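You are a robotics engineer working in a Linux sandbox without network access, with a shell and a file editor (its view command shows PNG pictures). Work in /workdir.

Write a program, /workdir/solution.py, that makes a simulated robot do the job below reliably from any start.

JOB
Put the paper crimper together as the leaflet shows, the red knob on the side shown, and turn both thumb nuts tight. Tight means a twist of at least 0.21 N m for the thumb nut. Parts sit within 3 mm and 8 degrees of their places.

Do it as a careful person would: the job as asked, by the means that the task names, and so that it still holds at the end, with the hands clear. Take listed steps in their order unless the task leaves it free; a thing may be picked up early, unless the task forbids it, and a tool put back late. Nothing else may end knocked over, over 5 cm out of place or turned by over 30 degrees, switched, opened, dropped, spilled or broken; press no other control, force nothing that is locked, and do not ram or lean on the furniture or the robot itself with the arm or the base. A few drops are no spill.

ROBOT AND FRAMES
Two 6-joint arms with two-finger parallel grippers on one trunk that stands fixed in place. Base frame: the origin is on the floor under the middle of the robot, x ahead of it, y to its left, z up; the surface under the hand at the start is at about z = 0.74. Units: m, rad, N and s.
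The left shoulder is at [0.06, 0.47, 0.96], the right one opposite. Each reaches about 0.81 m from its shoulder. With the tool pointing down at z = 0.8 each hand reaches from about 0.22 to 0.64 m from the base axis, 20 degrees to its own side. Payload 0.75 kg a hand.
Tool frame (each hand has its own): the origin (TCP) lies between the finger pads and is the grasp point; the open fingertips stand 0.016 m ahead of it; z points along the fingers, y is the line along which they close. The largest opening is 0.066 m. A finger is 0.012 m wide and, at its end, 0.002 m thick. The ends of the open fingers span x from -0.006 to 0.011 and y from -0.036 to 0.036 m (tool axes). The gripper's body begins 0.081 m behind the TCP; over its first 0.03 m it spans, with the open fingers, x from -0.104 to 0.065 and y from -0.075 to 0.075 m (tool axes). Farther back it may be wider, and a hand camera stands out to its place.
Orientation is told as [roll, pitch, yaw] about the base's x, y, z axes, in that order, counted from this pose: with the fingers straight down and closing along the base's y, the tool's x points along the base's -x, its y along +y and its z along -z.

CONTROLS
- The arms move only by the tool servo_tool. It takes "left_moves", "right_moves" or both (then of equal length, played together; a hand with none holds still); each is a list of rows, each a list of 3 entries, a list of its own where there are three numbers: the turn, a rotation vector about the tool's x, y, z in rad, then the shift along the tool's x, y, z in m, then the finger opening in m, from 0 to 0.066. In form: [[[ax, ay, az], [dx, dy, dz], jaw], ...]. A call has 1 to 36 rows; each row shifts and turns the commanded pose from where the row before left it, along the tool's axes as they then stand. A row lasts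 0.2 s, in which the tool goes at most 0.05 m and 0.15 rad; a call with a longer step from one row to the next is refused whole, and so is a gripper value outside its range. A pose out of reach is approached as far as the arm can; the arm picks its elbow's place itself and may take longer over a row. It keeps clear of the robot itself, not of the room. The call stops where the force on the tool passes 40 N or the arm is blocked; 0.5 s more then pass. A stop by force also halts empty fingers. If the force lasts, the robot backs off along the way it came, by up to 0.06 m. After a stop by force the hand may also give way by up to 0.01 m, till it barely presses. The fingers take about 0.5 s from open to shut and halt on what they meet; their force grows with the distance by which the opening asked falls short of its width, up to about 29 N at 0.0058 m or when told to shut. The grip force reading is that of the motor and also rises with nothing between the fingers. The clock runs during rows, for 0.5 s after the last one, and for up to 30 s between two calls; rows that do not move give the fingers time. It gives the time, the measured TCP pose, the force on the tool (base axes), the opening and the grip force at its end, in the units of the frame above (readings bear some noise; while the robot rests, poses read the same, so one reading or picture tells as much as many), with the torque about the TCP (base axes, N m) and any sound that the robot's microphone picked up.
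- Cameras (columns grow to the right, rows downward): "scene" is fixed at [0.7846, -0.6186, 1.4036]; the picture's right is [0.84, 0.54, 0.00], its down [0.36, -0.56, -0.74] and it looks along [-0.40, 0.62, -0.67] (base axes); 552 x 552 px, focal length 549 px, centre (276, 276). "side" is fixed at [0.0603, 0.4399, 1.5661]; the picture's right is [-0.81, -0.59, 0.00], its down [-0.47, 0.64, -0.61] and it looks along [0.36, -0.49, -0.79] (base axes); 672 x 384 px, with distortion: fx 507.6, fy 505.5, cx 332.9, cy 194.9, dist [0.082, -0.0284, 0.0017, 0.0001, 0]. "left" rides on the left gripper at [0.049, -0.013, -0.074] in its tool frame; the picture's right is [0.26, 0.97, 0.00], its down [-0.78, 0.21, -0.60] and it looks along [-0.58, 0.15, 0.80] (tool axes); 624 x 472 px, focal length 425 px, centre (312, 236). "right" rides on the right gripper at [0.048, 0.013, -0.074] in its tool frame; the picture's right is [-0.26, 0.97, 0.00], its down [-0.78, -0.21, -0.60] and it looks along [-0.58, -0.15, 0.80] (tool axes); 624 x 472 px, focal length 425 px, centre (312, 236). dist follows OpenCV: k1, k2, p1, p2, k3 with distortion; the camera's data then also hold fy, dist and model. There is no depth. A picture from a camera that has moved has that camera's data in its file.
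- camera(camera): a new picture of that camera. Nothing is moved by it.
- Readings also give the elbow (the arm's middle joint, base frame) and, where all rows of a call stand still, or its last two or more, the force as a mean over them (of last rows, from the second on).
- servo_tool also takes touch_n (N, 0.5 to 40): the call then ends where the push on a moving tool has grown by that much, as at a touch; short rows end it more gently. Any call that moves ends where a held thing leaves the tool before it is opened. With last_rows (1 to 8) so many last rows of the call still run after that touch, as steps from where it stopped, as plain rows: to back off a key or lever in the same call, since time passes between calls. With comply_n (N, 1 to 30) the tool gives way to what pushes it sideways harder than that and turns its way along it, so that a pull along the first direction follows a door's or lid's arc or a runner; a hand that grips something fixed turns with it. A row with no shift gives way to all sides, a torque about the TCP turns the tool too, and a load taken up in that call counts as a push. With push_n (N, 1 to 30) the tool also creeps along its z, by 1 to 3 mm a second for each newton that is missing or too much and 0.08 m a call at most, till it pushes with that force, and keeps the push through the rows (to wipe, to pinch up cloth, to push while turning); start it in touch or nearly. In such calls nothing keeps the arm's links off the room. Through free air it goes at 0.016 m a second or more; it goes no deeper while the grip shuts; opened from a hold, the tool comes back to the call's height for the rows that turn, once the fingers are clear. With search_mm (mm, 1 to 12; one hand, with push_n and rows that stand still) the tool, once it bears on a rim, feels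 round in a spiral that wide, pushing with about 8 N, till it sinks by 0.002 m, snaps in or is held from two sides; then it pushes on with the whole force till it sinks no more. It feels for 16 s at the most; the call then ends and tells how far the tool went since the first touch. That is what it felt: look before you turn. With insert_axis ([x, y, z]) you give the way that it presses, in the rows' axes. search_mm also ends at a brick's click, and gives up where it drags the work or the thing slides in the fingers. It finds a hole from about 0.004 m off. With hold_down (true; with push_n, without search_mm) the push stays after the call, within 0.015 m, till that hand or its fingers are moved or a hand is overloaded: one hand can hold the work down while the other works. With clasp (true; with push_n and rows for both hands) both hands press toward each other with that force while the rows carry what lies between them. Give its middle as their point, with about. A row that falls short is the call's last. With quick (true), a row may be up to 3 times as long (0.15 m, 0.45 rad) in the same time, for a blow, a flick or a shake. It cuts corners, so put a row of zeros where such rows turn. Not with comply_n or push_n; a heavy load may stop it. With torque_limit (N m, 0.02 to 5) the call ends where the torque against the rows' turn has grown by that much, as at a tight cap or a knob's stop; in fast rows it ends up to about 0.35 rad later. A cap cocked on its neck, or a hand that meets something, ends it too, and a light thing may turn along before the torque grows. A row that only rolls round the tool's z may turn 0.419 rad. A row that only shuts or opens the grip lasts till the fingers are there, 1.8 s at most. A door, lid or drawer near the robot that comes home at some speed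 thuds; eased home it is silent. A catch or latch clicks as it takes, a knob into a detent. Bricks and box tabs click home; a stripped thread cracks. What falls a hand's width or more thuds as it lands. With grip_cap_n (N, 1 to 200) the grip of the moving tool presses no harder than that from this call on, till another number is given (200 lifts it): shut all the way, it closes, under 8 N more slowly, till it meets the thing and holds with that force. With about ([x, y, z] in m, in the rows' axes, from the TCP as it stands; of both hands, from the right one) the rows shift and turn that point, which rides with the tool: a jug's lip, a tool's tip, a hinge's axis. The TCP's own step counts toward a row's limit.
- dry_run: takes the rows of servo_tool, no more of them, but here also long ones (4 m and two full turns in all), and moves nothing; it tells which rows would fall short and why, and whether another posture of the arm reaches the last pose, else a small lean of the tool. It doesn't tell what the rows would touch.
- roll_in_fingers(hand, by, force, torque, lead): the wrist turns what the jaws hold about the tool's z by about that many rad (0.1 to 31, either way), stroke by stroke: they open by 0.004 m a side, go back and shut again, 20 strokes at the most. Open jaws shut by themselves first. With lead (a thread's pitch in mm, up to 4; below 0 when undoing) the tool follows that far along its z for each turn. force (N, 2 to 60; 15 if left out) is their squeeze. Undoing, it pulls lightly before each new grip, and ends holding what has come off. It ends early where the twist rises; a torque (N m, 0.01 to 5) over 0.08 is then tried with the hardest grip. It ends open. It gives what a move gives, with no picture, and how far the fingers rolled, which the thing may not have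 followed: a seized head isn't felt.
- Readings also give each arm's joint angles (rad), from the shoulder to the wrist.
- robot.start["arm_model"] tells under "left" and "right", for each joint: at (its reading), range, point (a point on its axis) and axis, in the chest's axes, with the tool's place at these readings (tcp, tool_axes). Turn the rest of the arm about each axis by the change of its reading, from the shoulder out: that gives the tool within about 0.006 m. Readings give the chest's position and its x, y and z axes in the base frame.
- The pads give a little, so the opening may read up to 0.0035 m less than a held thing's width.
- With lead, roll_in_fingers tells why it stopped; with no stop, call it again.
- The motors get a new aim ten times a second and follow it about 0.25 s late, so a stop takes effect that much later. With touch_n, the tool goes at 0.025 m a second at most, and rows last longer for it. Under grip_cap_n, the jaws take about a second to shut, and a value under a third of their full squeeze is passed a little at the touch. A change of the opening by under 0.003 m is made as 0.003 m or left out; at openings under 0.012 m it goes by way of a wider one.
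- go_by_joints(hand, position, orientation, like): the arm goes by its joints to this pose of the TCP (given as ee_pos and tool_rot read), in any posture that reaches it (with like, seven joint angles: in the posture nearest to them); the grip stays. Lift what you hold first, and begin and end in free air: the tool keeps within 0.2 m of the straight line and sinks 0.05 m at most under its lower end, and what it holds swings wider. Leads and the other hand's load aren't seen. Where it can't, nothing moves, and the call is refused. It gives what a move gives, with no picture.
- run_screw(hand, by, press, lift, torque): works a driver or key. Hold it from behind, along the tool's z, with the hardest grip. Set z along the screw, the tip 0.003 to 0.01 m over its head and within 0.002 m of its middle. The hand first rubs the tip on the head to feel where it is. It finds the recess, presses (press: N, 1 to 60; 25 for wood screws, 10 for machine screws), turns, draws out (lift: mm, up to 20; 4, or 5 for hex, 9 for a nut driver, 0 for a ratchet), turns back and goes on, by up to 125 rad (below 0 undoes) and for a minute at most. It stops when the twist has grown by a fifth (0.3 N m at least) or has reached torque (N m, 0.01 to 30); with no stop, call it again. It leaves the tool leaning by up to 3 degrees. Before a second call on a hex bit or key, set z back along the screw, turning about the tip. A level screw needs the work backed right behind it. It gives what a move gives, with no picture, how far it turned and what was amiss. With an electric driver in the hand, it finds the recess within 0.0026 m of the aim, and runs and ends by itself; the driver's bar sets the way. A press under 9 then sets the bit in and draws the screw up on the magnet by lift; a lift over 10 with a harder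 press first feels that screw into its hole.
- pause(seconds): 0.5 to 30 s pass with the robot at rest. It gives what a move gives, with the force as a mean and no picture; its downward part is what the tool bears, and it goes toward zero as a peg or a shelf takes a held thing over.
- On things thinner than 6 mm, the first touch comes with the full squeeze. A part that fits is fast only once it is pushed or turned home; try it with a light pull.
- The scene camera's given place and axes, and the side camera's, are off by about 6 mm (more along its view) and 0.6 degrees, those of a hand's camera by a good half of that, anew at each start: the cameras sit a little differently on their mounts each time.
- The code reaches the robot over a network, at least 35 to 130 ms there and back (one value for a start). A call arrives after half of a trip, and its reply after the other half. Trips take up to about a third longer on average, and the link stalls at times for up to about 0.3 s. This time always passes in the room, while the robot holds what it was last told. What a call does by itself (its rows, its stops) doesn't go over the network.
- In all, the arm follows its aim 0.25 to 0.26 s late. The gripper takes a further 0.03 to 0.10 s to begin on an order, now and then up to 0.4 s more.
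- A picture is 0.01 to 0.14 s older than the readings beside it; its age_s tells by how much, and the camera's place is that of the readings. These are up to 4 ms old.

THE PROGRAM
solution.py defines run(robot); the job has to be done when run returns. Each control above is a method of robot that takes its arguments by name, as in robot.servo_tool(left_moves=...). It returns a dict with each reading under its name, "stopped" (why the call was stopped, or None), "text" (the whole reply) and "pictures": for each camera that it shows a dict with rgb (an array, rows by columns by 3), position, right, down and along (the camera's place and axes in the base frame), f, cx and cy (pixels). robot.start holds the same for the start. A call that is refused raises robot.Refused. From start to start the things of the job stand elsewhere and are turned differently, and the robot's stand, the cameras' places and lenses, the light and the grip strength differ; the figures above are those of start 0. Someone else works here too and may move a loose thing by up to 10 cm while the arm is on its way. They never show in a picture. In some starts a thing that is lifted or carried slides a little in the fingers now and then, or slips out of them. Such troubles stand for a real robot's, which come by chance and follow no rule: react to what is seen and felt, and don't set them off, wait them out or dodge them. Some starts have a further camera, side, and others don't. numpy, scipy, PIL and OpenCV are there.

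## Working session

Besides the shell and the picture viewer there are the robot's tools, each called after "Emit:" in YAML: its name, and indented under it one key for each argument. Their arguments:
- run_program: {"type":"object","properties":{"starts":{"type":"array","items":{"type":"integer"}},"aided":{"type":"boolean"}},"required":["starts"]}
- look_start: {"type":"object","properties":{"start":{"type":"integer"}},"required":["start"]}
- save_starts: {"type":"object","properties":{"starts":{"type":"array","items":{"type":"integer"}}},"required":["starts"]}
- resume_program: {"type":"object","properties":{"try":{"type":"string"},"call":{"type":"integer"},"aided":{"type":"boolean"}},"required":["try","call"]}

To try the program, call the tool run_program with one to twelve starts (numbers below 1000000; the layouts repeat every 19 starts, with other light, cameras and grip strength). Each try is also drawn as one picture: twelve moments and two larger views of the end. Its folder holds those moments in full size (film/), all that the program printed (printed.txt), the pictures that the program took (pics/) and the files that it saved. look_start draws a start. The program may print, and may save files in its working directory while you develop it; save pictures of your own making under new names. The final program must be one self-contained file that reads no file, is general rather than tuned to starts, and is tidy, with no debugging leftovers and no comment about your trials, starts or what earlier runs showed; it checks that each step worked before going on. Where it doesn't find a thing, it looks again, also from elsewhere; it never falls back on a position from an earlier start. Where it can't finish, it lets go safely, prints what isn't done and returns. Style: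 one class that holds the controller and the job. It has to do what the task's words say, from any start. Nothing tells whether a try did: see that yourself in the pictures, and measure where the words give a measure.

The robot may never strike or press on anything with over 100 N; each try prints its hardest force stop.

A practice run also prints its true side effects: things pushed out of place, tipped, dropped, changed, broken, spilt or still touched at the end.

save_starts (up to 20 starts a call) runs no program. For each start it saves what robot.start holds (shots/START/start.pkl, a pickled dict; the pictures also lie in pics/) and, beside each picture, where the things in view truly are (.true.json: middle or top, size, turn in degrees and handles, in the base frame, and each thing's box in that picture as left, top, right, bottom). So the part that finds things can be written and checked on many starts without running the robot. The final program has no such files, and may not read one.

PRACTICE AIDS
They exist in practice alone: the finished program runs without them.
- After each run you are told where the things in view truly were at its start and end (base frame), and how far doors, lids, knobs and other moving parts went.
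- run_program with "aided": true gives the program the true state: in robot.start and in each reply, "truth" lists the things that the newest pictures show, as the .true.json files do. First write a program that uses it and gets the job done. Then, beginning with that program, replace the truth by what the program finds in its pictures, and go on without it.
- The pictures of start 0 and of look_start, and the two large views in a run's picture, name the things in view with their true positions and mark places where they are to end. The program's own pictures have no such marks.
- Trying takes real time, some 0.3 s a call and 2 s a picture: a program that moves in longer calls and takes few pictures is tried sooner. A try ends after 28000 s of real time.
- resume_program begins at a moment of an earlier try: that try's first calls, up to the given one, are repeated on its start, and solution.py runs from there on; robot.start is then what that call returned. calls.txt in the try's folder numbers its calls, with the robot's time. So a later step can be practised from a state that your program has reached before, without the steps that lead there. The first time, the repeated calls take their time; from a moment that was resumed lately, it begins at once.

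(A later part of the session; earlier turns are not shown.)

```bash
cd /workdir && sed -n 830,1200p final.py
```

```text
        for view in views:
            self.sight_frame(view)
        return True

    # Finding the parts

    def map_mat(self, views):
        """Takes the mat's extent from where its green lies in the views."""
        pixels = (np.argwhere(shrunk(self.tint(self.orient(view)).colours["green"], 1).T) for view in views)
        points = np.vstack([cast(view, green, MAT_TOP) for view, green in zip(views, pixels)])
        cells = np.histogram2d(*points.T[:2], bins=(500, 1000), range=((0, 1), (-1, 1)))[0] > 0
        patches = cv2.findContours(np.uint8(grown(shrunk(cells, 2), 2)), cv2.RETR_EXTERNAL, cv2.CHAIN_APPROX_NONE)[0]
        (x, y), size, angle = cv2.minAreaRect(np.float32(max(patches, key=cv2.contourArea)[:, 0, ::-1] + 0.5))
        self.mat = Record(pose=pose((2 * MM * x, 2 * MM * y - 1, MAT_TOP), turn(angle * DEG * Z)),
                          half=(np.array(size) + 0.5) * MM)

    def inside_mat(self, points):
        """How far points are inside the mat's edge, seen from above."""
        if self.mat is None:
            return np.zeros(points.shape[:-1])
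        return (self.mat.half - np.abs(apply(inv(self.mat.pose), points)[..., :2])).min(axis=-1)

    def height(self, shape, where):
        """How far a solid is above the mat or the table."""
        points = apply(where, shape.skin)
        return (points[:, 2] - np.where(self.inside_mat(points) > 0, MAT_TOP, TABLE_TOP)).min()

    def seated(self, but=None):
        return [(part.sort.shape, self.frame() @ part.seat) for part in self.parts if part.seated and part is not but]

    def loose(self, but=None):
        parts = [(part.sort.shape, part.pose) for part in self.parts if part.pose is not None and part is not but]
        return parts + [(CRADLE, where) for where in self.cradles]

    def things(self, but=None):
        """The (solid, pose) of everything on the table."""
        return [(FRAME, self.frame())] + self.seated(but) + self.loose(but)

    def lies(self, sort, place):
        """The ways in which a thing may lie at a place; a block may also lean on the mat's edge."""
        if sort not in (BRASS, NYLON) or abs(self.inside_mat(place)) > 0.02:
            return sort.lies
        inward = [self.inside_mat(place + MM * way) - self.inside_mat(place - MM * way) for way in (X, Y, Z)]
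        axis = unit(np.cross(inward, Z))
        return [(turn(tilt * DEG * axis) @ rotation, 0) for rotation, _ in sort.lies for tilt in (0, 20, 38)]

    def search(self, view, sort, shown):
        """The things of a sort of which a view shows at least a share."""
        votes, finds = np.where(coloured(view, sort), np.float32(1), np.float32(-1)) * view.unscreened, []
        blobs = grown(shrunk(view.colours[sort.colours[0]] & (votes > 0), 1), 1)
        _, _, stats, middles = cv2.connectedComponentsWithStats(np.uint8(blobs))
        for area, middle in zip(stats[1:, 4], middles[1:]):
            place = cast(view, middle[None], MAT_TOP + 0.015)[0]
            sizes = np.sort(np.ptp(sort.shape.corners, axis=0)) * view.focal / length(place - view.camera[:3, 3])
            if not 0.25 * sizes[0] * sizes[1] < area < 4 * sizes[1] * sizes[2] or self.inside_mat(place) < -0.045:
                continue
            guesses = []
            for rotation, clearance in self.lies(sort, place):
                where = pose(place, rotation)
                for _ in range(2):
                    level = apply(where, sort.anchor)[2] - self.height(sort.shape, where) + clearance
                    where = pose(cast(view, middle[None], level)[0] - rotation @ sort.anchor, rotation)
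                guesses.append(slide_to_votes(view, votes, sort.shape, where))
            guesses.sort(key=lambda guess: -guess[0])
            fits = [rated_fit(view, sort, where, sort.slack) for _, where in guesses[:6]]
            finds.append(max(fits, key=lambda found: found.merit))
        return [found for found in finds if found.good and found.shown > shown]

    def distinct(self, views, sort, shown):
        """The poses, best first, of the things of a sort that the views show beside those already known."""
        finds, poses = [], []
        for view in views:
            finds += self.search(self.tint(self.orient(view, self.things())), sort, shown)
        for found in finds:
            found.backing = sum(other.merit for other in finds if length((other.pose - found.pose)[:3, 3]) < 0.01)
        for found in sorted(finds, key=lambda found: -found.merit - 0.3 * found.backing):
            if all(length(found.pose[:2, 3] - other[:2, 3]) > 0.016 for other in poses):
                poses.append(found.pose)
        return poses

    def spot_parts(self, views, shown):
        """Looks in views for the parts whose place is not known; of a pair, the left hand gets the left one."""
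        for sort in (KNOB_ROLLER, PLAIN_ROLLER, BRIDGE, FEED_PLATE, NUT, BRASS, NYLON):
            lost = [part for part in self.parts if part.sort is sort and part.pose is None and not part.seated]
            if lost:
                poses = sorted(self.distinct(views, sort, shown)[:len(lost)], key=lambda where: -where[1, 3])
                for part, where in zip(lost, poses):
                    part.pose = where

    def spot_cradles(self, views, shown):
        self.cradles += [where for where in self.distinct(views, REST, shown) if self.inside_mat(where[:3, 3]) > 0.015
                         and all(gap(CRADLE, where, *thing) > 0 for thing in self.things()
                                 if thing[0] not in (KNOB_ROLLER.shape, PLAIN_ROLLER.shape))]

    # Planning grips and ways

    def reaches(self, arm, tool, give=0.0):
        """Whether a tool pose is within the joints' range, or nearly, with the hand clear of the robot's trunk."""
        q = self.joints(arm, tool)
        hand = np.vstack([apply(where, shape.skin) for shape, where in hand_solids(tool, 0.04)])
        return np.abs(np.clip(q, *JOINT_RANGE) - q).max() <= give and (hand[:, ::2] > TRUNK_EDGE).any(axis=1).all()

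    def room(self, solids, things):
        """The least gap between some solids and the things or the ground, which they may come nearer to."""
        return min(min([self.height(*one) + 3 * MM] + [gap(*one, *other) for other in things]) for one in solids)

    def strain(self, arm, tools):
        """What speaks against each of some tool poses: leaning, stretching and a camera that looks back."""
        lean = np.arccos(np.clip(-tools[:, 2, 2], -1, 1))
        wrists = tools[:, :3, 3] - HAND_LENGTH * tools[:, :3, 2] - arm.shoulder
        stretch = np.linalg.norm(wrists, axis=1)
        cost = lean**2 + 30 * np.maximum(stretch - 0.555, 0) ** 2 + 0.02 * (tools[:, :3, 0] * wrists).sum(axis=1)
        return np.where((stretch < REACH - 0.004) & (lean < 50 * DEG), cost, np.inf)

    def easiest(self, arm, tools, opening, things, wanted, hover, extra=0):
        """The cost and the index of the best tool pose that the arm reaches with room for the hand."""
        costs, best = self.strain(arm, tools) + extra, (np.inf, None)
        for index in np.argsort(costs)[:40]:
            if costs[index] >= best[0]:
                break
            if all(self.reaches(arm, tools[index] @ pose(-back * Z)) for back in (0, hover)):
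                room = self.room(hand_solids(tools[index], opening), things)
                cost = costs[index] + 60 * max(wanted - room, 0)
                if room > wanted - 5 * MM and cost < best[0]:
                    best = cost, index
        return best

    def endings(self, part, goals):
        """All the poses in which a part meets some goals, and the cost of being left tilted in each."""
        goals, twins = np.reshape(goals, (-1, 4, 4)), np.array(part.sort.twins)
        return (goals[:, None] @ twins).reshape(-1, 4, 4), np.repeat(2.5 * (1 - goals[:, 2, 2]), len(twins))

    def plan(self, arm, part, goals, choice, stay=0.0):
        """The best of a choice of grips by which an arm can take a part and bring it to one of the goals.

        Stay is the price of turning the hand from where it is.
        """
        twins, things, best = np.array(part.sort.twins), self.things(but=part), Record(cost=np.inf)
        starts, (ends, tilts) = part.pose @ twins, self.endings(part, goals)
        bounds = [self.strain(arm, starts @ grip.tool).min() + grip.cost
                  + (self.strain(arm, ends @ grip.tool) + tilts).min(initial=np.inf) for grip in choice]
        for bound, grip in sorted(zip(bounds, choice), key=lambda pair: pair[0]):
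            if bound >= best.cost:
                break
            tools = starts @ grip.tool
            turning = stay * np.linalg.norm(tools[:, :3, :3] - self.tool(arm)[:3, :3], axis=(1, 2))
            taking, start = self.easiest(arm, tools, grip.width + 8 * MM, things, 5 * MM, self.HOVER, turning)
            if start is None:
                continue
            leaving, end = self.easiest(arm, ends @ grip.tool, grip.width + 6 * MM, things, 3.5 * MM, 0.02, tilts)
            if taking + leaving + grip.cost < best.cost:
                best = Record(cost=taking + leaving + grip.cost, arm=arm, grip=grip, start=starts[start], end=ends[end],
                              twin=twins[end % len(twins)], tool=tools[start])
        return best if best.cost < np.inf else None

    def frame_way(self):
        """The frame all along its way to the work spot, and the room that a hand needs beside the crimper there."""
        way = [self.frame()] + line(self.frame(), self.spot, 0.02, 0.1)
        return [(FRAME, where) for where in way] + [(YARD, self.spot)]

    def berths(self, arm, part):
        """Poses in which an arm may leave a part on the mat: handy for its own arm, or else to pass it on to that."""
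        shape, chosen = part.sort.shape, []
        places = np.mgrid[0.25:0.7:0.015, -0.42:0.42:0.015, MAT_TOP + 0.01:1].reshape(3, -1).T
        own, other = (np.linalg.norm((places - one.shoulder)[:, :2], axis=1) for one in (part.arm, arm))
        room = np.minimum(self.inside_mat(places) + 0.012, clearance(self.things(but=part), places)) - shape.radius
        handy = (clearance(self.frame_way(), places) > shape.radius + 0.028) & (own < 0.56)
        costs = np.maximum(other, 0.52) + np.maximum(own, 0.52) + 0.1 * own + 5 * np.maximum(0.025 - room, 0)
        if arm is part.arm:
            costs += np.where(handy, 0.3 * np.linalg.norm(places - self.spot[:3, 3], axis=1), np.inf)
        costs += np.where((room < 0.012) | (own < 0.28), np.inf, 0.04 * ~handy)
        while len(chosen) < 3 and costs.min() < np.inf:
            chosen.append(places[costs.argmin(), :2])
            costs[np.linalg.norm(places[:, :2] - chosen[-1], axis=1) < 0.025] = np.inf
        rotations = [turn(yaw * DEG * Z) @ turn(np.multiply(tilt, DEG))
                     for yaw in range(0, 360, 15) for tilt in part.sort.tilts]
        return [pose((*place, MAT_TOP + 1.5 * MM - (shape.corners @ rotation[2]).min()), rotation)
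                for place in chosen for rotation in rotations]

    def within_reach(self, arm, tool):
        """A tool pose, drawn level toward the shoulder as far as the arm needs."""
        wrist = tool[:3, 3] - HAND_LENGTH * tool[:3, 2] - arm.shoulder
        excess = length(wrist[:2]) - np.sqrt((REACH - 0.006) ** 2 - wrist[2] ** 2)
        return pose(-max(excess, 0) * unit(wrist * [1, 1, 0])) @ tool

    def travel(self, arm, goal):
        """Takes the hand and what it holds to a pose, no higher than it must to pass over everything."""
        if not arm.in_step:
            self.jump(arm, arm.told)
        start, things = self.tool(arm), self.things()
        for level in np.arange(0.82, 0.96, 0.015):
            first, last = (self.within_reach(arm, lifted(tool, max(level - tool[2, 3], 0))) for tool in (start, goal))
            a, b = self.joints(arm, first), self.joints(arm, last)
            across = np.linspace(a, b, int(max(np.abs(b - a).max() / 0.11, length((last - first)[:3, 3]) / 0.03)) + 2)
            if all(self.room(self.load(arm, self.tool(arm, q)), things) > 16 * MM for q in across):
                break
        up, down = ([self.joints(arm, tool) for tool in line(*ends, 0.02, 0.1)]
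                    for ends in ((start, first), (last, goal)))
        return self.follow(arm, up + list(across[1:]) + down)

    def park(self, arm):
        if not arm.parked:
            self.travel(arm, pose(HOME * [1, arm.side, 1], DOWN))
            arm.jaw = OPEN
            self.jump(arm, pose(HOME * [1, arm.side, 1], DOWN))
            arm.parked = True

    def make_way(self, arm):
        self.park(self.arms[-arm.side])

    def load(self, arm, tool):
        """The solids of a hand at a pose and of what it holds."""
        held = [(arm.held.part.sort.shape, tool @ arm.held.pose)] if arm.held else []
        return hand_solids(tool, max(arm.opening, arm.jaw)) + held

    # Taking and leaving parts

    def set_jaw(self, arm, opening):
        arm.jaw = min(opening, OPEN)
        return self.drive(arm, [], rest=1)

    def relocate(self, part, view, widely):
        """Finds a loose part again in a close view, near its last place or else anywhere in the view."""
        sort = part.sort
        self.orient(view, self.things(but=part))
        finds = [rated_fit(view, sort, part.pose, 1.5 * sort.slack)]
        if widely or not finds[0].good:
            finds += self.search(view, sort, 0.35)
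        finds = [found for found in finds if found.good and found.shown > 0.2]
        if finds:
            part.pose = max(finds, key=lambda found: found.merit - 3 * length((found.pose - part.pose)[:3, 3])).pose
        return bool(finds)

    def hover(self, arm, part, goals, choice):
        """Brings the open hand over a part, looking and planning anew until it is there; gives the plan, if any."""
        plan, seen = self.plan(arm, part, goals, choice), False
        for look in range(1, 7):
            if plan is None:
                break
            error = difference(self.tool(arm), plan.tool @ pose(-self.HOVER * Z))
            if seen and length(error[:3]) < 0.018 and length(error[3:]) < 15 * DEG:
                return plan
            self.make_way(arm)
            arm.jaw = OPEN
            self.travel(arm, plan.tool @ pose(-self.HOVER * Z))
            view = self.look(arm)
            seen = self.relocate(part, view, widely=True)
            if not seen:
                part.pose = None
                break
            self.spot_cradles([view], 0.5)
            plan = self.plan(arm, part, goals, choice, stay=0.05 * look)
        return None

    def close_in(self, arm, part, plan):
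        """Puts the fingers round a part, after a last look from just above it; says whether it was still there."""
        room = self.room(hand_solids(plan.tool, plan.grip.width + 16 * MM)[1:], self.things(but=part))
        arm.jaw = min(plan.grip.width + np.clip(16 * MM + 2 * (room - 4 * MM), 8 * MM, 16 * MM), OPEN)
        skin = apply(inv(plan.tool) @ plan.start, part.sort.shape.skin)
        self.glide(arm, plan.tool @ pose((skin[np.abs(skin[:, 0]) < 0.06, 2].min() - 22 * MM) * Z))
        part.pose = plan.start
        if not self.relocate(part, self.look(arm), widely=False) or length((part.pose - plan.start)[:3, 3]) > 6 * MM:
            return False
        goal = pose((part.pose - plan.start)[:3, 3]) @ plan.tool
        self.glide(arm, goal, speed=0.04)
        self.settle(arm, goal, 1.2 * MM, tries=3)
        return True

    def take(self, arm, part, goals, choice):
        """Grips a part so that it can be brought to a goal, and lifts it; gives the plan if the hand then holds it."""
        plan = self.hover(arm, part, goals, choice)
        if plan is None or not self.close_in(arm, part, plan):
            return None
        self.set_jaw(arm, 0)
        gripped, lay = self.tool(arm), part.pose
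        if -4.5 * MM < arm.opening - plan.grip.width < 2 * MM:
            arm.held, part.pose = Record(part=part, pose=inv(plan.grip.tool), width=arm.opening), None
            arm.held.pose[[0, 2], 3] = (inv(gripped) @ lay)[[0, 2], 3]
            self.glide(arm, self.within_reach(arm, lifted(gripped, 0.035)))
            if self.inspect(arm, self.look(arm), 2.5):
                return plan
            if self.holds(arm):
                self.glide(arm, lifted(gripped, 1.5 * MM))
        part.pose = lay
        self.let_go(arm, plan.grip.width + 10 * MM, self.HOVER)
        return None

    def holds(self, arm):
        return arm.held is not None and arm.opening > arm.held.width - 5 * MM

    def inspect(self, arm, view, slack):
        """Finds how the held part sits between the fingers, and says whether it is still there."""
        if not self.holds(arm):
            return False
        held, sort = arm.held, arm.held.part.sort
        self.orient(view, self.things())
        for scale in (slack, 5):
            basis = adjoint(inv(held.pose)) @ (scale * spread((1, 0.3, 1), (1, 2, 0.8)))
            basis[3:][np.diag(sort.slack)[3:] == 0] = 0
            found = rated_fit(view, sort, view.tool @ held.pose, basis)
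            if found.there:
                held.pose = inv(view.tool) @ found.pose
                return True
        return False

    def let_go(self, arm, opening, back):
        """Opens the fingers and draws them back along their length."""
        self.set_jaw(arm, opening)
        arm.held = None
        self.glide(arm, self.within_reach(arm, self.tool(arm) @ pose(-back * Z)), speed=0.08)

    def put_down(self, arm):
        """Sets what a hand holds, if it still does, down at a berth and looks how it lies."""
        held, part = arm.held, arm.held.part
        if self.holds(arm):
            ends, tilts = self.endings(part, self.berths(arm, part))
            _, end = self.easiest(arm, ends @ inv(held.pose), held.width + 7 * MM, self.things(), 3 * MM, 0.02, tilts)
            if end is None:
                raise RuntimeError(f"there is no place to put the {part.sort.name} down")
            self.travel(arm, self.within_reach(arm, lifted(ends[end] @ inv(held.pose), 0.02)))
        if not self.holds(arm):
            arm.held = None
            return
        self.inspect(arm, self.look(arm), 1.5)
        self.glide(arm, ends[end] @ inv(held.pose), speed=0.03)
        self.settle(arm, ends[end] @ inv(held.pose), 1.5 * MM, tries=2)
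        self.let_go(arm, held.width + 12 * MM, 0.05)
        part.pose = ends[end]
        self.set_jaw(arm, OPEN)
        if not self.relocate(part, self.look(arm), widely=True):
            part.pose = None

    # Lowering parts into the frame

    def over_seat(self, part, twin, height):
        """The tool pose that holds a part over its seat with its middle at a height in the frame."""
        return self.frame() @ lifted(part.seat, height - part.seat[2, 3]) @ twin @ inv(part.arm.held.pose)

    def held_height(self, arm):
        return (inv(self.frame()) @ self.tool(arm) @ arm.held.pose)[2, 3]

    def vantages(self, arm, tool):
        """Poses at and about a given one, best first, from which the camera sees the frame past the hand's load."""
        def merit(shift):
            there = pose(shift) @ tool
            if shift.any() and not (self.reaches(arm, there) and self.room(self.load(arm, there), things) > 0.01):
                return -np.inf
            view = Record(**vars(arm.view), arm=arm, q=self.joints(arm, there), opening=arm.opening)
            shape = self.landmark(view)
            count = len(visible_outline(view, shape, self.frame(), 3.0)[0])
            return min(count * (1 if shape is FRAME else 0.75), 160) - 800 * length(shift)

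        things = self.things()
        shifts = np.vstack([np.zeros(3), MM * ring(35, 20, sides=8), MM * ring(70, 20, sides=12)])
        return [pose(shift) @ tool for shift in sorted(shifts, key=merit, reverse=True)[:3]]

    def line_up(self, part, twin):
        """Sights a held part and the frame in one picture, then holds the part just over its way in."""
        arm = part.arm
        for vantage in self.vantages(arm, self.over_seat(part, twin, part.entry + 12 * MM)):
            self.travel(arm, vantage)
            view = self.look(arm)
            if not self.inspect(arm, view, 1.2):
                return False
            if self.check_frame(view):
                break
        lowest = self.over_seat(part, twin, part.seat[2, 3] + part.sort.drop)
        if (self.frame_lost or not self.reaches(arm, lowest, give=0.05)
                or self.room(hand_solids(lowest, arm.opening), self.things()) < -2 * MM):
            return False
        if length((lowest - self.tool(arm))[:2, 3]) > 0.01:
```

```bash
cd /workdir && sed -n 1200,1560p final.py
```

```text
        if length((lowest - self.tool(arm))[:2, 3]) > 0.01:
            self.travel(arm, self.over_seat(part, twin, part.entry + 12 * MM))
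        self.glide(arm, self.over_seat(part, twin, part.entry + 4 * MM))
        self.settle(arm, self.over_seat(part, twin, part.entry + 3 * MM), 0.8 * MM, tries=2)
        return True

    def wiggle(self, arm, tool, along, across):
        """Leads the hand to and fro about a pose, along the rollers and across them."""
        phases = np.linspace(0, 2 * np.pi, 25)
        steps = np.c_[across * np.sin(2 * phases), along * np.sin(phases), 0 * phases] @ self.frame()[:3, :3].T
        return self.follow(arm, [self.joints(arm, pose(step) @ tool) for step in steps])

    def lower(self, part, twin):
        """Lowers a lined-up part to just over its seat, wiggling it where it catches; says whether it went in."""
        arm, last = part.arm, part.seat[2, 3] + part.sort.drop
        through = max(last, part.entry - 11 * MM)
        for height in np.linspace(through, last, int((through - last) / (13 * MM) + 0.7) + 1):
            goal = self.over_seat(part, twin, height)
            self.glide(arm, goal, speed=0.025)
            for along, across in np.multiply(part.sort.wiggles, MM):
                if self.held_height(arm) > height + 4.5 * MM:
                    self.wiggle(arm, goal, along, across)
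            if self.held_height(arm) > height + 4.5 * MM or not self.holds(arm):
                return False
        if self.held_height(arm) > last + 1.5 * MM:
            self.nudge(arm, np.r_[(last - self.held_height(arm)) * Z, 0, 0, 0])
        return True

    def check_seat(self, part):
        """Looks, if need be from two places, whether a part that was let go is in its seat or sticks above it."""
        arm, shape = part.arm, part.sort.shape
        for step in ((0.02, 0, 0.015), (0, 0, 0)):
            part.pose = self.frame() @ part.seat
            view = self.look(arm)
            self.check_frame(view)
            self.orient(view, self.things(but=part))
            found = rated_fit(view, part.sort, self.frame() @ part.seat, spread((1, 1, 2), 1.5))
            if found.there and length(found.twist[:3]) < 3 * MM:
                part.pose, part.seated = None, True
                pieces = [apply(part.seat, piece) for piece in shape.pieces] * (part.sort is not NUT)
                self.crimper = solid([piece / MM for piece in self.crimper.pieces + pieces])
                return True
            arm.jaw = OPEN
            self.glide(arm, self.within_reach(arm, pose(step) @ self.tool(arm)))
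        rise = part.entry - part.seat[2, 3]
        found = rated_fit(view, part.sort, lifted(part.pose, rise / 2), spread((2, 2, rise / MM / 3 + 2), 5))
        part.pose = found.pose if found.good else None
        return False

    def insert(self, part, twin):
        """Puts a held part into the frame, or else down again; says whether it is seated."""
        arm = part.arm
        for _ in range(3):
            if not self.line_up(part, twin):
                break
            if self.lower(part, twin):
                self.let_go(arm, arm.held.width + 7 * MM, max(0.04, 0.125 - part.seat[2, 3]))
                return self.check_seat(part)
            self.glide(arm, self.over_seat(part, twin, part.entry + 12 * MM), speed=0.04)
            self.place_frame(self.frame(), 2 * MM, 0.02)
        self.put_down(arm)
        return False

    # Turning the nuts

    def orbit(self, arm, roll, **options):
        """Turns the wrist to a roll, about the axis of the nut between the fingers."""
        pivot, course = inv(NUT.grips[0].tool)[:3, 3], []
        for angle in np.linspace(arm.q[5], roll, int(abs(roll - arm.q[5]) / 0.135) + 2)[1:]:
            q = np.r_[arm.q[:5], angle]
            shift = apply(self.tool(arm), pivot) - apply(self.tool(arm, q), pivot)
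            course.append(q + self.joint_step(arm, np.r_[shift, 0, 0, 0], shoulder=False))
        return self.follow(arm, course, **options)

    def round_nut(self, part):
        """The upright tool pose in which the fingers are round a nut, at the start of a stroke."""
        tool = pose((self.frame() @ part.seat)[:3, 3]) @ NUT.grips[0].tool
        for _ in range(3):
            tool = tool @ inv(NUT.grips[0].tool) @ turned((self.joints(part.arm, tool)[5] + self.STROKE) * Z)
            tool = tool @ NUT.grips[0].tool
        return tool

    def sight_nut(self, part):
        """Finds a nut on its stud from close by, which tells how far down it is and how the frame has slid."""
        view, where = self.look(part.arm), self.frame() @ part.seat
        found = rated_fit(view, NUT, where, spread((3, 3, 1.5), (0, 0, 12)))
        if found.good:
            part.seat = lifted(part.seat, (found.pose - where)[2, 3])
            self.place_frame(pose((found.pose - where)[:3, 3]) @ self.frame(), 1 * MM, 0.02)
        return found.good

    def wrench(self, arm):
        """Inches a gripped nut on, also past a slip of the fingers, and says whether it then resists as a tight one."""
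        self.relax(arm)
        twists = [0]
        while len(twists) < 30 and arm.aim[5] < JOINT_RANGE[1, 5] and arm.opening > 0.02:
            self.drive(arm, [arm.aim + (0.01 if arm.twist > self.TIGHT else 0.03) * ROLL], rest=1)
            twists.append(arm.twist)
            if min(twists[-2:]) > self.TIGHT:
                return True
        return False

    def screw_down(self, part):
        """Turns a nut on its stud, stroke by stroke, and says whether it ends tight."""
        arm, tight = part.arm, False
        self.make_way(arm)
        arm.jaw = 0.042
        self.travel(arm, self.within_reach(arm, lifted(self.round_nut(part), 0.03)))
        self.check_frame(self.look(arm))
        for _ in range(18):
            if not self.sight_nut(part):
                break
            if length(difference(self.tool(arm), self.round_nut(part))[:3]) > 6 * MM:
                self.glide(arm, self.round_nut(part), speed=0.04)
            self.settle(arm, self.round_nut(part), 1.2 * MM, tries=3)
            self.relax(arm)
            self.set_jaw(arm, 0)
            if abs(arm.opening - NUT.grips[0].width + 1.5 * MM) < 2.5 * MM:
                tight = not self.orbit(arm, self.STROKE, torque_limit=0.25) and self.wrench(arm)
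            self.relax(arm)
            self.set_jaw(arm, 0.042)
            if tight:
                tight = self.sight_nut(part)
                break
            self.orbit(arm, -self.STROKE)
        self.let_go(arm, 0.042, 0.04)
        self.check_frame(self.snap(arm))
        return tight

    # The job

    def gaze(self, arm, place, aside, height):
        """Takes a picture of a place from a height above it."""
        way = turn(8 * aside * Z) @ unit((place - arm.shoulder) * [1, 1, 0])
        tool = pose(place + height * (Z - 0.72 * way), turn(np.arctan2(way[1], way[0]) * Z) @ DOWN)
        self.travel(arm, self.within_reach(arm, tool))
        return self.snap(arm)

    def study(self, part):
        """Looks at a part from close by, each time from another side, and forgets its place if it is not there."""
        arm = min(self.arms.values(), key=lambda arm: length(part.pose[:3, 3] - arm.shoulder))
        self.make_way(arm)
        arm.jaw, part.studied = OPEN, part.studied + 1
        view = self.gaze(arm, part.pose[:3, 3], 0.06 * (part.studied % 3 - 1), 0.13)
        if not self.relocate(part, self.tint(self.orient(view)), widely=True):
            part.pose = None

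    def sweep(self, arm, aside=0.0):
        """Takes pictures from a hand's stations, or from a little aside of them, and of the frame if it is known."""
        self.make_way(arm)
        self.park(arm)
        views = []
        for x, y, z, yaw, pitch in STATIONS:
            rotation = turn((yaw * DEG + 5 * aside) * arm.side * Z) @ turn(pitch * DEG * Y) @ DOWN
            self.glide(arm, self.within_reach(arm, pose((x + aside, (y - aside) * arm.side, z), rotation)), speed=0.2)
            views.append(self.snap(arm))
        return views + ([self.gaze(arm, self.frame()[:3, 3], aside, 0.21)] if self.errors.any() else [])

    def survey(self):
        """Calibrates both hands and maps the mat, the frame, the parts and the cradles."""
        views = []
        for arm in self.arms.values():
            self.jump(arm, pose(HOME * [1, arm.side, 1], DOWN))
            arm.parked = True
        for arm in self.arms.values():
            own = self.sweep(arm)
            self.calibrate_camera(arm, own)
            if not self.find_frame(own) and not self.find_frame(self.sweep(arm, 0.05)):
                raise RuntimeError("the frame is not to be seen")
            views += own
        self.map_mat(views)
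        self.spot_parts(views, 0.6)
        self.spot_cradles(views, 0.3)

    def hunt(self, part):
        """Looks for a part whose place is not known, with either hand and from more and more stations."""
        for (aside, shown), side in product(((0, 0.6), (0.05, 0.45), (-0.03, 0.3)), (1, -1)):
            if part.pose is None:
                self.spot_parts(self.sweep(self.arms[side * part.arm.side], aside), shown)
        if part.pose is None:
            raise RuntimeError(f"the {part.sort.name} is not to be seen")

    def check_frame(self, view):
        """Sights the frame, allowing if need be that it has slid; notes and says whether it was found."""
        for shift, angle in ((0.3 * MM, 0.003), (8 * MM, 0.08)):
            self.place_frame(self.frame(), shift, angle)
            self.frame_lost = self.sight_frame(view) is None
            if not self.frame_lost:
                break
        return not self.frame_lost

    def hunt_frame(self):
        for aside, arm in product((0, 0.05), self.arms.values()):
            if self.frame_lost:
                self.place_frame(self.frame(), 0.05, 0.3)
                self.frame_lost = not self.find_frame(self.sweep(arm, aside))
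        if self.frame_lost:
            raise RuntimeError("the frame is not to be seen")

    def work_spot(self):
        """The frame's nearest pose on the mat at which each hand stands upright over its own stud."""
        def cost(spot):
            overhang = -self.inside_mat(apply(spot, box(*FRAME.bounds.T))).min()
            return (8 * max(self.stretch(spot) - 0.56, 0) + 20 * max(overhang - 0.022, 0)
                    + length((spot - self.frame())[:3, 3]))

        places = product(np.arange(0.3, 0.6, 0.005), np.arange(-0.1, 0.1, 0.005), [MAT_TOP + FEET])
        return min(map(pose, places), key=cost)

    def stretch(self, where):
        """How far the farther stud is from its hand's shoulder, with the frame at a pose."""
        return max(length((apply(where, part.seat[:3, 3]) - part.arm.shoulder)[:2]) for part in self.parts[-2:])

    def draw_frame(self):
        """Draws the frame by one of its towers to the work spot."""
        ends = np.array([self.frame(), self.spot])
        choice = sorted(product(self.arms.values(), STAND.grips),
                        key=lambda pair: self.strain(pair[0], ends @ pair[1].tool).sum())
        for arm, grip in choice:
            above, opening = grip.tool @ pose(-0.08 * Z), min(grip.width + 0.02, OPEN)
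            if (all(self.reaches(arm, tool) for tool in (*ends @ grip.tool, *ends @ above))
                    and self.room(hand_solids(self.frame() @ grip.tool, opening), self.things()) > 4 * MM):
                break
        else:
            raise RuntimeError("no hand reaches the frame")
        self.make_way(arm)
        arm.jaw = OPEN
        self.travel(arm, self.frame() @ above)
        if not self.check_frame(self.snap(arm)):
            return
        arm.jaw = opening
        self.settle(arm, self.frame() @ above, 1.5 * MM, tries=2)
        self.glide(arm, self.frame() @ grip.tool)
        self.settle(arm, self.frame() @ grip.tool, 1.5 * MM, tries=3)
        self.set_jaw(arm, 0)
        if abs(arm.opening - grip.width) < 3 * MM:
            self.haul(arm)
        self.relax(arm)
        self.let_go(arm, opening, 0.08)
        self.set_jaw(arm, OPEN)
        self.place_frame(self.frame(), 2 * MM, 0.02)
        self.check_frame(self.snap(arm))

    def haul(self, arm):
        """Slides the gripped frame to the work spot, aiming past it by as much as the frame's friction holds back."""
        hold = inv(self.frame()) @ self.tool(arm)
        self.glide(arm, self.spot @ hold, speed=0.04)
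        for pulls_left in (3, 2, 1, 0):
            self.place_frame(self.tool(arm) @ inv(hold), 4 * MM, 0.08)
            self.sight_frame(self.snap(arm))
            hold, error = inv(self.frame()) @ self.tool(arm), difference(self.frame(), self.spot)
            if not pulls_left or length(error[:2]) < 5 * MM and abs(error[5]) < 5 * DEG:
                return
            goal = arm.aim + 0.8 * (self.joints(arm, self.spot @ hold) - arm.q)
            self.drive(arm, np.linspace(arm.aim, goal, 5)[1:])

    def awkward(self, part):
        """Whether a loose part is in the frame's way, or is a block that lies tipped or far from its hand."""
        skin = apply(part.pose, part.sort.shape.skin)
        if not part.sort.spare_grips:
            return clearance(self.frame_way()[:-1], skin).min() < 0.01
        far = length((part.pose[:3, 3] - part.arm.shoulder)[:2]) > 0.58
        return clearance(self.frame_way(), skin).min() < 0.018 or far or abs(part.pose[2, 2]) < np.cos(14 * DEG)

    def shift(self, part):
        """Moves a part to a berth with whichever hand does it more easily; if neither can, has a closer look at it."""
        choice = part.sort.grips + part.sort.spare_grips
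        plans = [self.plan(arm, part, self.berths(arm, part), choice) for arm in self.arms.values()]
        plan = min(filter(None, plans), key=lambda plan: plan.cost + 0.1 * (plan.arm is not part.arm), default=None)
        if plan is None:
            self.study(part)
        elif self.take(plan.arm, part, self.berths(plan.arm, part), choice):
            self.put_down(plan.arm)

    def frame_is_handy(self):
        yaw = difference(self.frame(), self.spot)[5]
        return not self.frame_lost and self.stretch(self.frame()) < self.stretch(self.spot) + 0.014 and abs(yaw) < 0.2

    def clear_way(self):
        """Moves the awkward parts to berths, the nearest first."""
        waiting = [part for part in self.parts if not part.seated]
        for _ in range(4):
            for part in sorted(waiting, key=lambda part: np.inf if part.pose is None else part.pose[0, 3]):
                self.hunt(part)
                if self.awkward(part):
                    self.shift(part)

    def bring_frame(self):
        """Unless the frame stands within easy reach, clears its way and draws it to the work spot."""
        for _ in range(4):
            self.hunt_frame()
            if self.frame_is_handy():
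                return
            self.clear_way()
            self.draw_frame()
        if not self.frame_is_handy():
            raise RuntimeError("the frame does not come within reach")

    def install(self, part):
        """Brings a part to its seat, starting anew wherever a step fails."""
        for attempt in range(8):
            self.bring_frame()
            self.hunt(part)
            goals = [lifted(self.frame() @ part.seat, part.sort.drop)]
            plan = self.plan(part.arm, part, goals, part.sort.grips)
            if plan is None or (attempt < 3 and part.sort.spare_grips and plan.cost > 0.3):
                self.shift(part)
            elif (plan := self.take(part.arm, part, goals, part.sort.grips)) and self.insert(part, plan.twin):
                return
        raise RuntimeError(f"the {part.sort.name} does not go into its place")

    def tighten(self, part, top):
        """Screws a nut down until it is tight, well below the top of its thread."""
        for _ in range(3):
            self.bring_frame()
            part.tight = self.screw_down(part) and part.seat[2, 3] < top - THREAD / 2
            if part.tight:
                return
        raise RuntimeError("a thumb nut does not screw down tight")

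    def assemble(self):
        self.survey()
        self.spot = self.work_spot()
        nuts, top = self.parts[-2:], self.parts[-1].seat[2, 3]
        self.clear_way()
        for part in self.parts:
            self.install(part)
            if part.sort is NUT:
                self.tighten(part, top)
        for nut in nuts:
            self.tighten(nut, top)

    def withdraw(self):
        """Puts down whatever a hand still holds and takes both hands clear."""
        for arm in self.arms.values():
            if arm.held:
                self.put_down(arm)
            if not arm.parked and arm.jaw == 0:
                self.let_go(arm, OPEN, 0.05)
            self.park(arm)

    def run(self):
        for step in (self.assemble, self.withdraw):
            try:
                step()
            except (RuntimeError, self.robot.Refused) as trouble:
                print(f"Stopped: {trouble}")
        undone = [f"{part.sort.name} not in place" for part in self.parts if not part.seated]
        undone += [f"{part.arm.name} thumb nut not tight" for part in self.parts[-2:] if not part.tight]
        print("Not done: " + ", ".join(undone) if undone else "The crimper is put together and both nuts are tight.")


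def run(robot):
    CrimperAssembly(robot).run()
```

Emit:
run_program:
  starts: [96,98,100,102,104,105,112]

```text
start 96: the program ran to its end; ended at 946 s after 544 calls; force stops 0; side effects: none; picture: runs/043_start96/film.png
truly, at the start (base frame, m): roller with red knob middle [0.473, -0.321, 0.767], turned 153.0 degrees; plain roller middle [0.654, -0.285, 0.777], turned -90.0 degrees; brass spacer block middle [0.387, -0.065, 0.758], turned -99.0 degrees; nylon pressure block middle [0.4, -0.11, 0.757], turned -36.0 degrees; brass spacer block middle [0.557, -0.132, 0.758], turned 15.0 degrees; nylon pressure block middle [0.495, 0.215, 0.757], turned -131.0 degrees; crimper bridge middle [0.65, 0.235, 0.761], turned -90.0 degrees; feed plate middle [0.555, 0.285, 0.762], turned -90.0 degrees; thumb nut middle [0.398, 0.347, 0.756], turned -178.0 degrees; thumb nut middle [0.459, -0.414, 0.756], turned -117.0 degrees; crimper frame middle [0.568, -0.025, 0.808], turned -90.0 degrees; crimper project board middle [0.55, -0.025, 0.759], turned -90.0 degrees
truly, at the end (base frame, m): roller with red knob middle [0.441, -0.034, 0.791], turned -91.0 degrees; plain roller middle [0.442, -0.02, 0.822], turned -91.0 degrees; brass spacer block middle [0.442, 0.039, 0.806], turned -91.0 degrees; nylon pressure block middle [0.441, -0.078, 0.836], turned -91.0 degrees; brass spacer block middle [0.441, -0.078, 0.806], turned 89.0 degrees; nylon pressure block middle [0.443, 0.038, 0.836], turned -91.0 degrees; crimper bridge middle [0.441, -0.019, 0.849], turned -91.0 degrees; feed plate middle [0.388, -0.018, 0.797], turned -91.0 degrees; thumb nut middle [0.426, 0.039, 0.861], turned 120.0 degrees; thumb nut middle [0.458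, -0.078, 0.861], turned 6.0 degrees
The crimper is put together and both nuts are tight.

start 98: the program ran to its end; ended at 894 s after 526 calls; force stops 0; side effects: none; picture: runs/043_start98/film.png
truly, at the start (base frame, m): roller with red knob middle [0.469, -0.2, 0.777], turned -90.0 degrees; plain roller middle [0.554, -0.185, 0.777], turned -90.0 degrees; brass spacer block middle [0.291, 0.18, 0.758], turned -27.0 degrees; nylon pressure block middle [0.321, 0.231, 0.757], turned -64.0 degrees; brass spacer block middle [0.305, -0.019, 0.758], turned 119.0 degrees; nylon pressure block middle [0.287, 0.092, 0.757], turned -24.0 degrees; crimper bridge middle [0.55, 0.335, 0.761], turned -90.0 degrees; feed plate middle [0.455, 0.385, 0.762], turned -90.0 degrees; thumb nut middle [0.343, 0.441, 0.756], turned -95.0 degrees; thumb nut middle [0.324, -0.31, 0.756], turned -17.0 degrees; crimper frame middle [0.468, 0.075, 0.808], turned -90.0 degrees; crimper project board middle [0.45, 0.075, 0.759], turned -90.0 degrees
truly, at the end (base frame, m): roller with red knob middle [0.42, -0.01, 0.791], turned -83.0 degrees; plain roller middle [0.418, 0.006, 0.822], turned -83.0 degrees; brass spacer block middle [0.411, 0.064, 0.806], turned 97.0 degrees; nylon pressure block middle [0.411, 0.063, 0.836], turned -83.0 degrees; brass spacer block middle [0.425, -0.052, 0.806], turned 97.0 degrees; nylon pressure block middle [0.425, -0.052, 0.836], turned -83.0 degrees; crimper bridge middle [0.418, 0.005, 0.849], turned -83.0 degrees; feed plate middle [0.365, -0.001, 0.797], turned -83.0 degrees; thumb nut middle [0.394, 0.061, 0.861], turned 115.0 degrees; thumb nut middle [0.442, -0.05, 0.861], turned -39.0 degrees
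The crimper is put together and both nuts are tight.

start 100: the program ran to its end; ended at 1037 s after 614 calls; force stops 0; side effects: none; picture: runs/043_start100/film.png
truly, at the start (base frame, m): roller with red knob middle [0.424, -0.347, 0.767], turned 179.0 degrees; plain roller middle [0.604, -0.235, 0.777], turned -90.0 degrees; brass spacer block middle [0.314, -0.255, 0.751], turned -69.0 degrees; nylon pressure block middle [0.439, 0.239, 0.757], turned -26.0 degrees; brass spacer block middle [0.48, -0.077, 0.758], turned -23.0 degrees; nylon pressure block middle [0.383, -0.085, 0.757], turned -83.0 degrees; crimper bridge middle [0.6, 0.285, 0.761], turned -90.0 degrees; feed plate middle [0.505, 0.335, 0.762], turned -90.0 degrees; thumb nut middle [0.35, 0.3, 0.756], turned -39.0 degrees; thumb nut middle [0.387, -0.252, 0.756], turned -72.0 degrees; crimper frame middle [0.518, 0.025, 0.808], turned -90.0 degrees; crimper project board middle [0.5, 0.025, 0.759], turned -90.0 degrees
truly, at the end (base frame, m): roller with red knob middle [0.438, -0.035, 0.791], turned -92.0 degrees; plain roller middle [0.438, -0.021, 0.822], turned -92.0 degrees; brass spacer block middle [0.436, -0.079, 0.806], turned -92.0 degrees; nylon pressure block middle [0.44, 0.037, 0.836], turned 88.0 degrees; brass spacer block middle [0.44, 0.037, 0.806], turned -92.0 degrees; nylon pressure block middle [0.436, -0.079, 0.836], turned -92.0 degrees; crimper bridge middle [0.438, -0.02, 0.849], turned -92.0 degrees; feed plate middle [0.384, -0.019, 0.797], turned -92.0 degrees; thumb nut middle [0.424, 0.038, 0.861], turned -107.0 degrees; thumb nut middle [0.453, -0.08, 0.861], turned -134.0 degrees
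The crimper is put together and both nuts are tight.

start 102: the program ran to its end; ended at 923 s after 559 calls; force stops 0; side effects: none; picture: runs/043_start102/film.png
truly, at the start (base frame, m): roller with red knob middle [0.412, -0.248, 0.767], turned 1.0 degrees; plain roller middle [0.604, -0.185, 0.777], turned -90.0 degrees; brass spacer block middle [0.428, 0.247, 0.758], turned -73.0 degrees; nylon pressure block middle [0.335, -0.041, 0.757], turned 3.0 degrees; brass spacer block middle [0.458, -0.164, 0.758], turned -111.0 degrees; nylon pressure block middle [0.312, 0.023, 0.75], turned -10.0 degrees; crimper bridge middle [0.6, 0.335, 0.761], turned -90.0 degrees; feed plate middle [0.505, 0.385, 0.762], turned -90.0 degrees; thumb nut middle [0.388, 0.379, 0.756], turned -101.0 degrees; thumb nut middle [0.414, -0.325, 0.756], turned -144.0 degrees; crimper frame middle [0.517, 0.075, 0.808], turned -90.0 degrees; crimper project board middle [0.5, 0.075, 0.759], turned -90.0 degrees
truly, at the end (base frame, m): roller with red knob middle [0.446, -0.033, 0.791], turned -88.0 degrees; plain roller middle [0.446, -0.018, 0.822], turned -88.0 degrees; brass spacer block middle [0.444, 0.04, 0.806], turned -88.0 degrees; nylon pressure block middle [0.447, -0.076, 0.836], turned -88.0 degrees; brass spacer block middle [0.447, -0.076, 0.806], turned 92.0 degrees; nylon pressure block middle [0.444, 0.04, 0.836], turned -88.0 degrees; crimper bridge middle [0.446, -0.018, 0.849], turned 92.0 degrees; feed plate middle [0.392, -0.019, 0.797], turned 92.0 degrees; thumb nut middle [0.427, 0.04, 0.861], turned 174.0 degrees; thumb nut middle [0.464, -0.075, 0.861], turned -155.0 degrees
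The crimper is put together and both nuts are tight.

start 104: the program ran to its end; ended at 331 s after 210 calls; force stops 0; side effects: none; picture: runs/043_start104/film.png
truly, at the start (base frame, m): roller with red knob middle [0.432, -0.336, 0.767], turned 87.0 degrees; plain roller middle [0.554, -0.285, 0.777], turned -90.0 degrees; brass spacer block middle [0.262, -0.244, 0.75], turned 153.0 degrees; nylon pressure block middle [0.269, 0.033, 0.75], turned -158.0 degrees; brass spacer block middle [0.478, -0.159, 0.758], turned -116.0 degrees; nylon pressure block middle [0.351, -0.088, 0.757], turned 80.0 degrees; crimper bridge middle [0.55, 0.235, 0.761], turned -90.0 degrees; feed plate middle [0.455, 0.285, 0.762], turned -90.0 degrees; thumb nut middle [0.356, 0.333, 0.756], turned -47.0 degrees; thumb nut middle [0.495, -0.312, 0.756], turned -174.0 degrees; crimper frame middle [0.468, -0.025, 0.808], turned -90.0 degrees; crimper project board middle [0.45, -0.025, 0.759], turned -90.0 degrees
truly, at the end (base frame, m): roller with red knob middle [0.432, -0.335, 0.767], turned 87.0 degrees; plain roller middle [0.554, -0.285, 0.777], turned -90.0 degrees; brass spacer block middle [0.31, -0.107, 0.758], turned -90.0 degrees; nylon pressure block middle [0.316, 0.027, 0.757], turned 120.0 degrees; brass spacer block middle [0.309, 0.088, 0.758], turned -121.0 degrees; nylon pressure block middle [0.309, -0.046, 0.757], turned 60.0 degrees; crimper bridge middle [0.55, 0.235, 0.761], turned -90.0 degrees; feed plate middle [0.455, 0.285, 0.762], turned -90.0 degrees; thumb nut middle [0.356, 0.333, 0.756], turned -47.0 degrees; thumb nut middle [0.495, -0.312, 0.756], turned -174.0 degrees
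Stopped: the frame does not come within reach
Not done: feed plate not in place, knob roller not in place, brass block not in place, brass block not in place, plain roller not in place, nylon block not in place, nylon block not in place, bridge not in place, thumb nut not in place, thumb nut not in place, left thumb nut not tight, right thumb nut not tight

start 105: the program ran to its end; ended at 997 s after 625 calls; force stops 0; side effects: none; picture: runs/043_start105/film.png
truly, at the start (base frame, m): roller with red knob middle [0.569, -0.3, 0.777], turned -90.0 degrees; plain roller middle [0.654, -0.285, 0.777], turned -90.0 degrees; brass spacer block middle [0.411, -0.143, 0.758], turned 61.0 degrees; nylon pressure block middle [0.437, -0.099, 0.757], turned -22.0 degrees; brass spacer block middle [0.393, -0.296, 0.758], turned -180.0 degrees; nylon pressure block middle [0.429, -0.026, 0.757], turned 72.0 degrees; crimper bridge middle [0.65, 0.235, 0.761], turned -90.0 degrees; feed plate middle [0.555, 0.285, 0.762], turned -90.0 degrees; thumb nut middle [0.406, 0.336, 0.756], turned 68.0 degrees; thumb nut middle [0.418, -0.383, 0.756], turned -51.0 degrees; crimper frame middle [0.568, -0.025, 0.808], turned -90.0 degrees; crimper project board middle [0.55, -0.025, 0.759], turned -90.0 degrees
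truly, at the end (base frame, m): roller with red knob middle [0.44, -0.031, 0.791], turned -95.0 degrees; plain roller middle [0.442, -0.016, 0.822], turned -95.0 degrees; brass spacer block middle [0.446, 0.043, 0.806], turned -95.0 degrees; nylon pressure block middle [0.437, -0.074, 0.836], turned -95.0 degrees; brass spacer block middle [0.436, -0.074, 0.806], turned 85.0 degrees; nylon pressure block middle [0.447, 0.042, 0.836], turned 85.0 degrees; crimper bridge middle [0.441, -0.015, 0.849], turned -95.0 degrees; feed plate middle [0.388, -0.011, 0.797], turned -95.0 degrees; thumb nut middle [0.43, 0.044, 0.861], turned 13.0 degrees; thumb nut middle [0.453, -0.075, 0.861], turned -40.0 degrees
The crimper is put together and both nuts are tight.

start 112: the program ran to its end; ended at 956 s after 580 calls; force stops 0; side effects: none; picture: runs/043_start112/film.png
truly, at the start (base frame, m): roller with red knob middle [0.519, -0.2, 0.777], turned -90.0 degrees; plain roller middle [0.604, -0.185, 0.777], turned -90.0 degrees; brass spacer block middle [0.314, -0.053, 0.751], turned 111.0 degrees; nylon pressure block middle [0.311, 0.054, 0.751], turned 78.0 degrees; brass spacer block middle [0.425, 0.027, 0.758], turned 58.0 degrees; nylon pressure block middle [0.432, 0.269, 0.757], turned -54.0 degrees; crimper bridge middle [0.6, 0.335, 0.761], turned -90.0 degrees; feed plate middle [0.505, 0.385, 0.762], turned -90.0 degrees; thumb nut middle [0.381, 0.405, 0.756], turned -107.0 degrees; thumb nut middle [0.403, -0.26, 0.756], turned 20.0 degrees; crimper frame middle [0.518, 0.075, 0.808], turned -90.0 degrees; crimper project board middle [0.5, 0.075, 0.759], turned -90.0 degrees
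truly, at the end (base frame, m): roller with red knob middle [0.435, -0.031, 0.791], turned -94.0 degrees; plain roller middle [0.437, -0.017, 0.822], turned -95.0 degrees; brass spacer block middle [0.432, -0.075, 0.806], turned 85.0 degrees; nylon pressure block middle [0.432, -0.075, 0.836], turned 85.0 degrees; brass spacer block middle [0.441, 0.041, 0.806], turned 85.0 degrees; nylon pressure block middle [0.442, 0.041, 0.836], turned -95.0 degrees; crimper bridge middle [0.436, -0.016, 0.849], turned -95.0 degrees; feed plate middle [0.384, -0.013, 0.797], turned -95.0 degrees; thumb nut middle [0.425, 0.042, 0.861], turned 162.0 degrees; thumb nut middle [0.449, -0.076, 0.861], turned -21.0 degrees
The crimper is put together and both nuts are tight.
```

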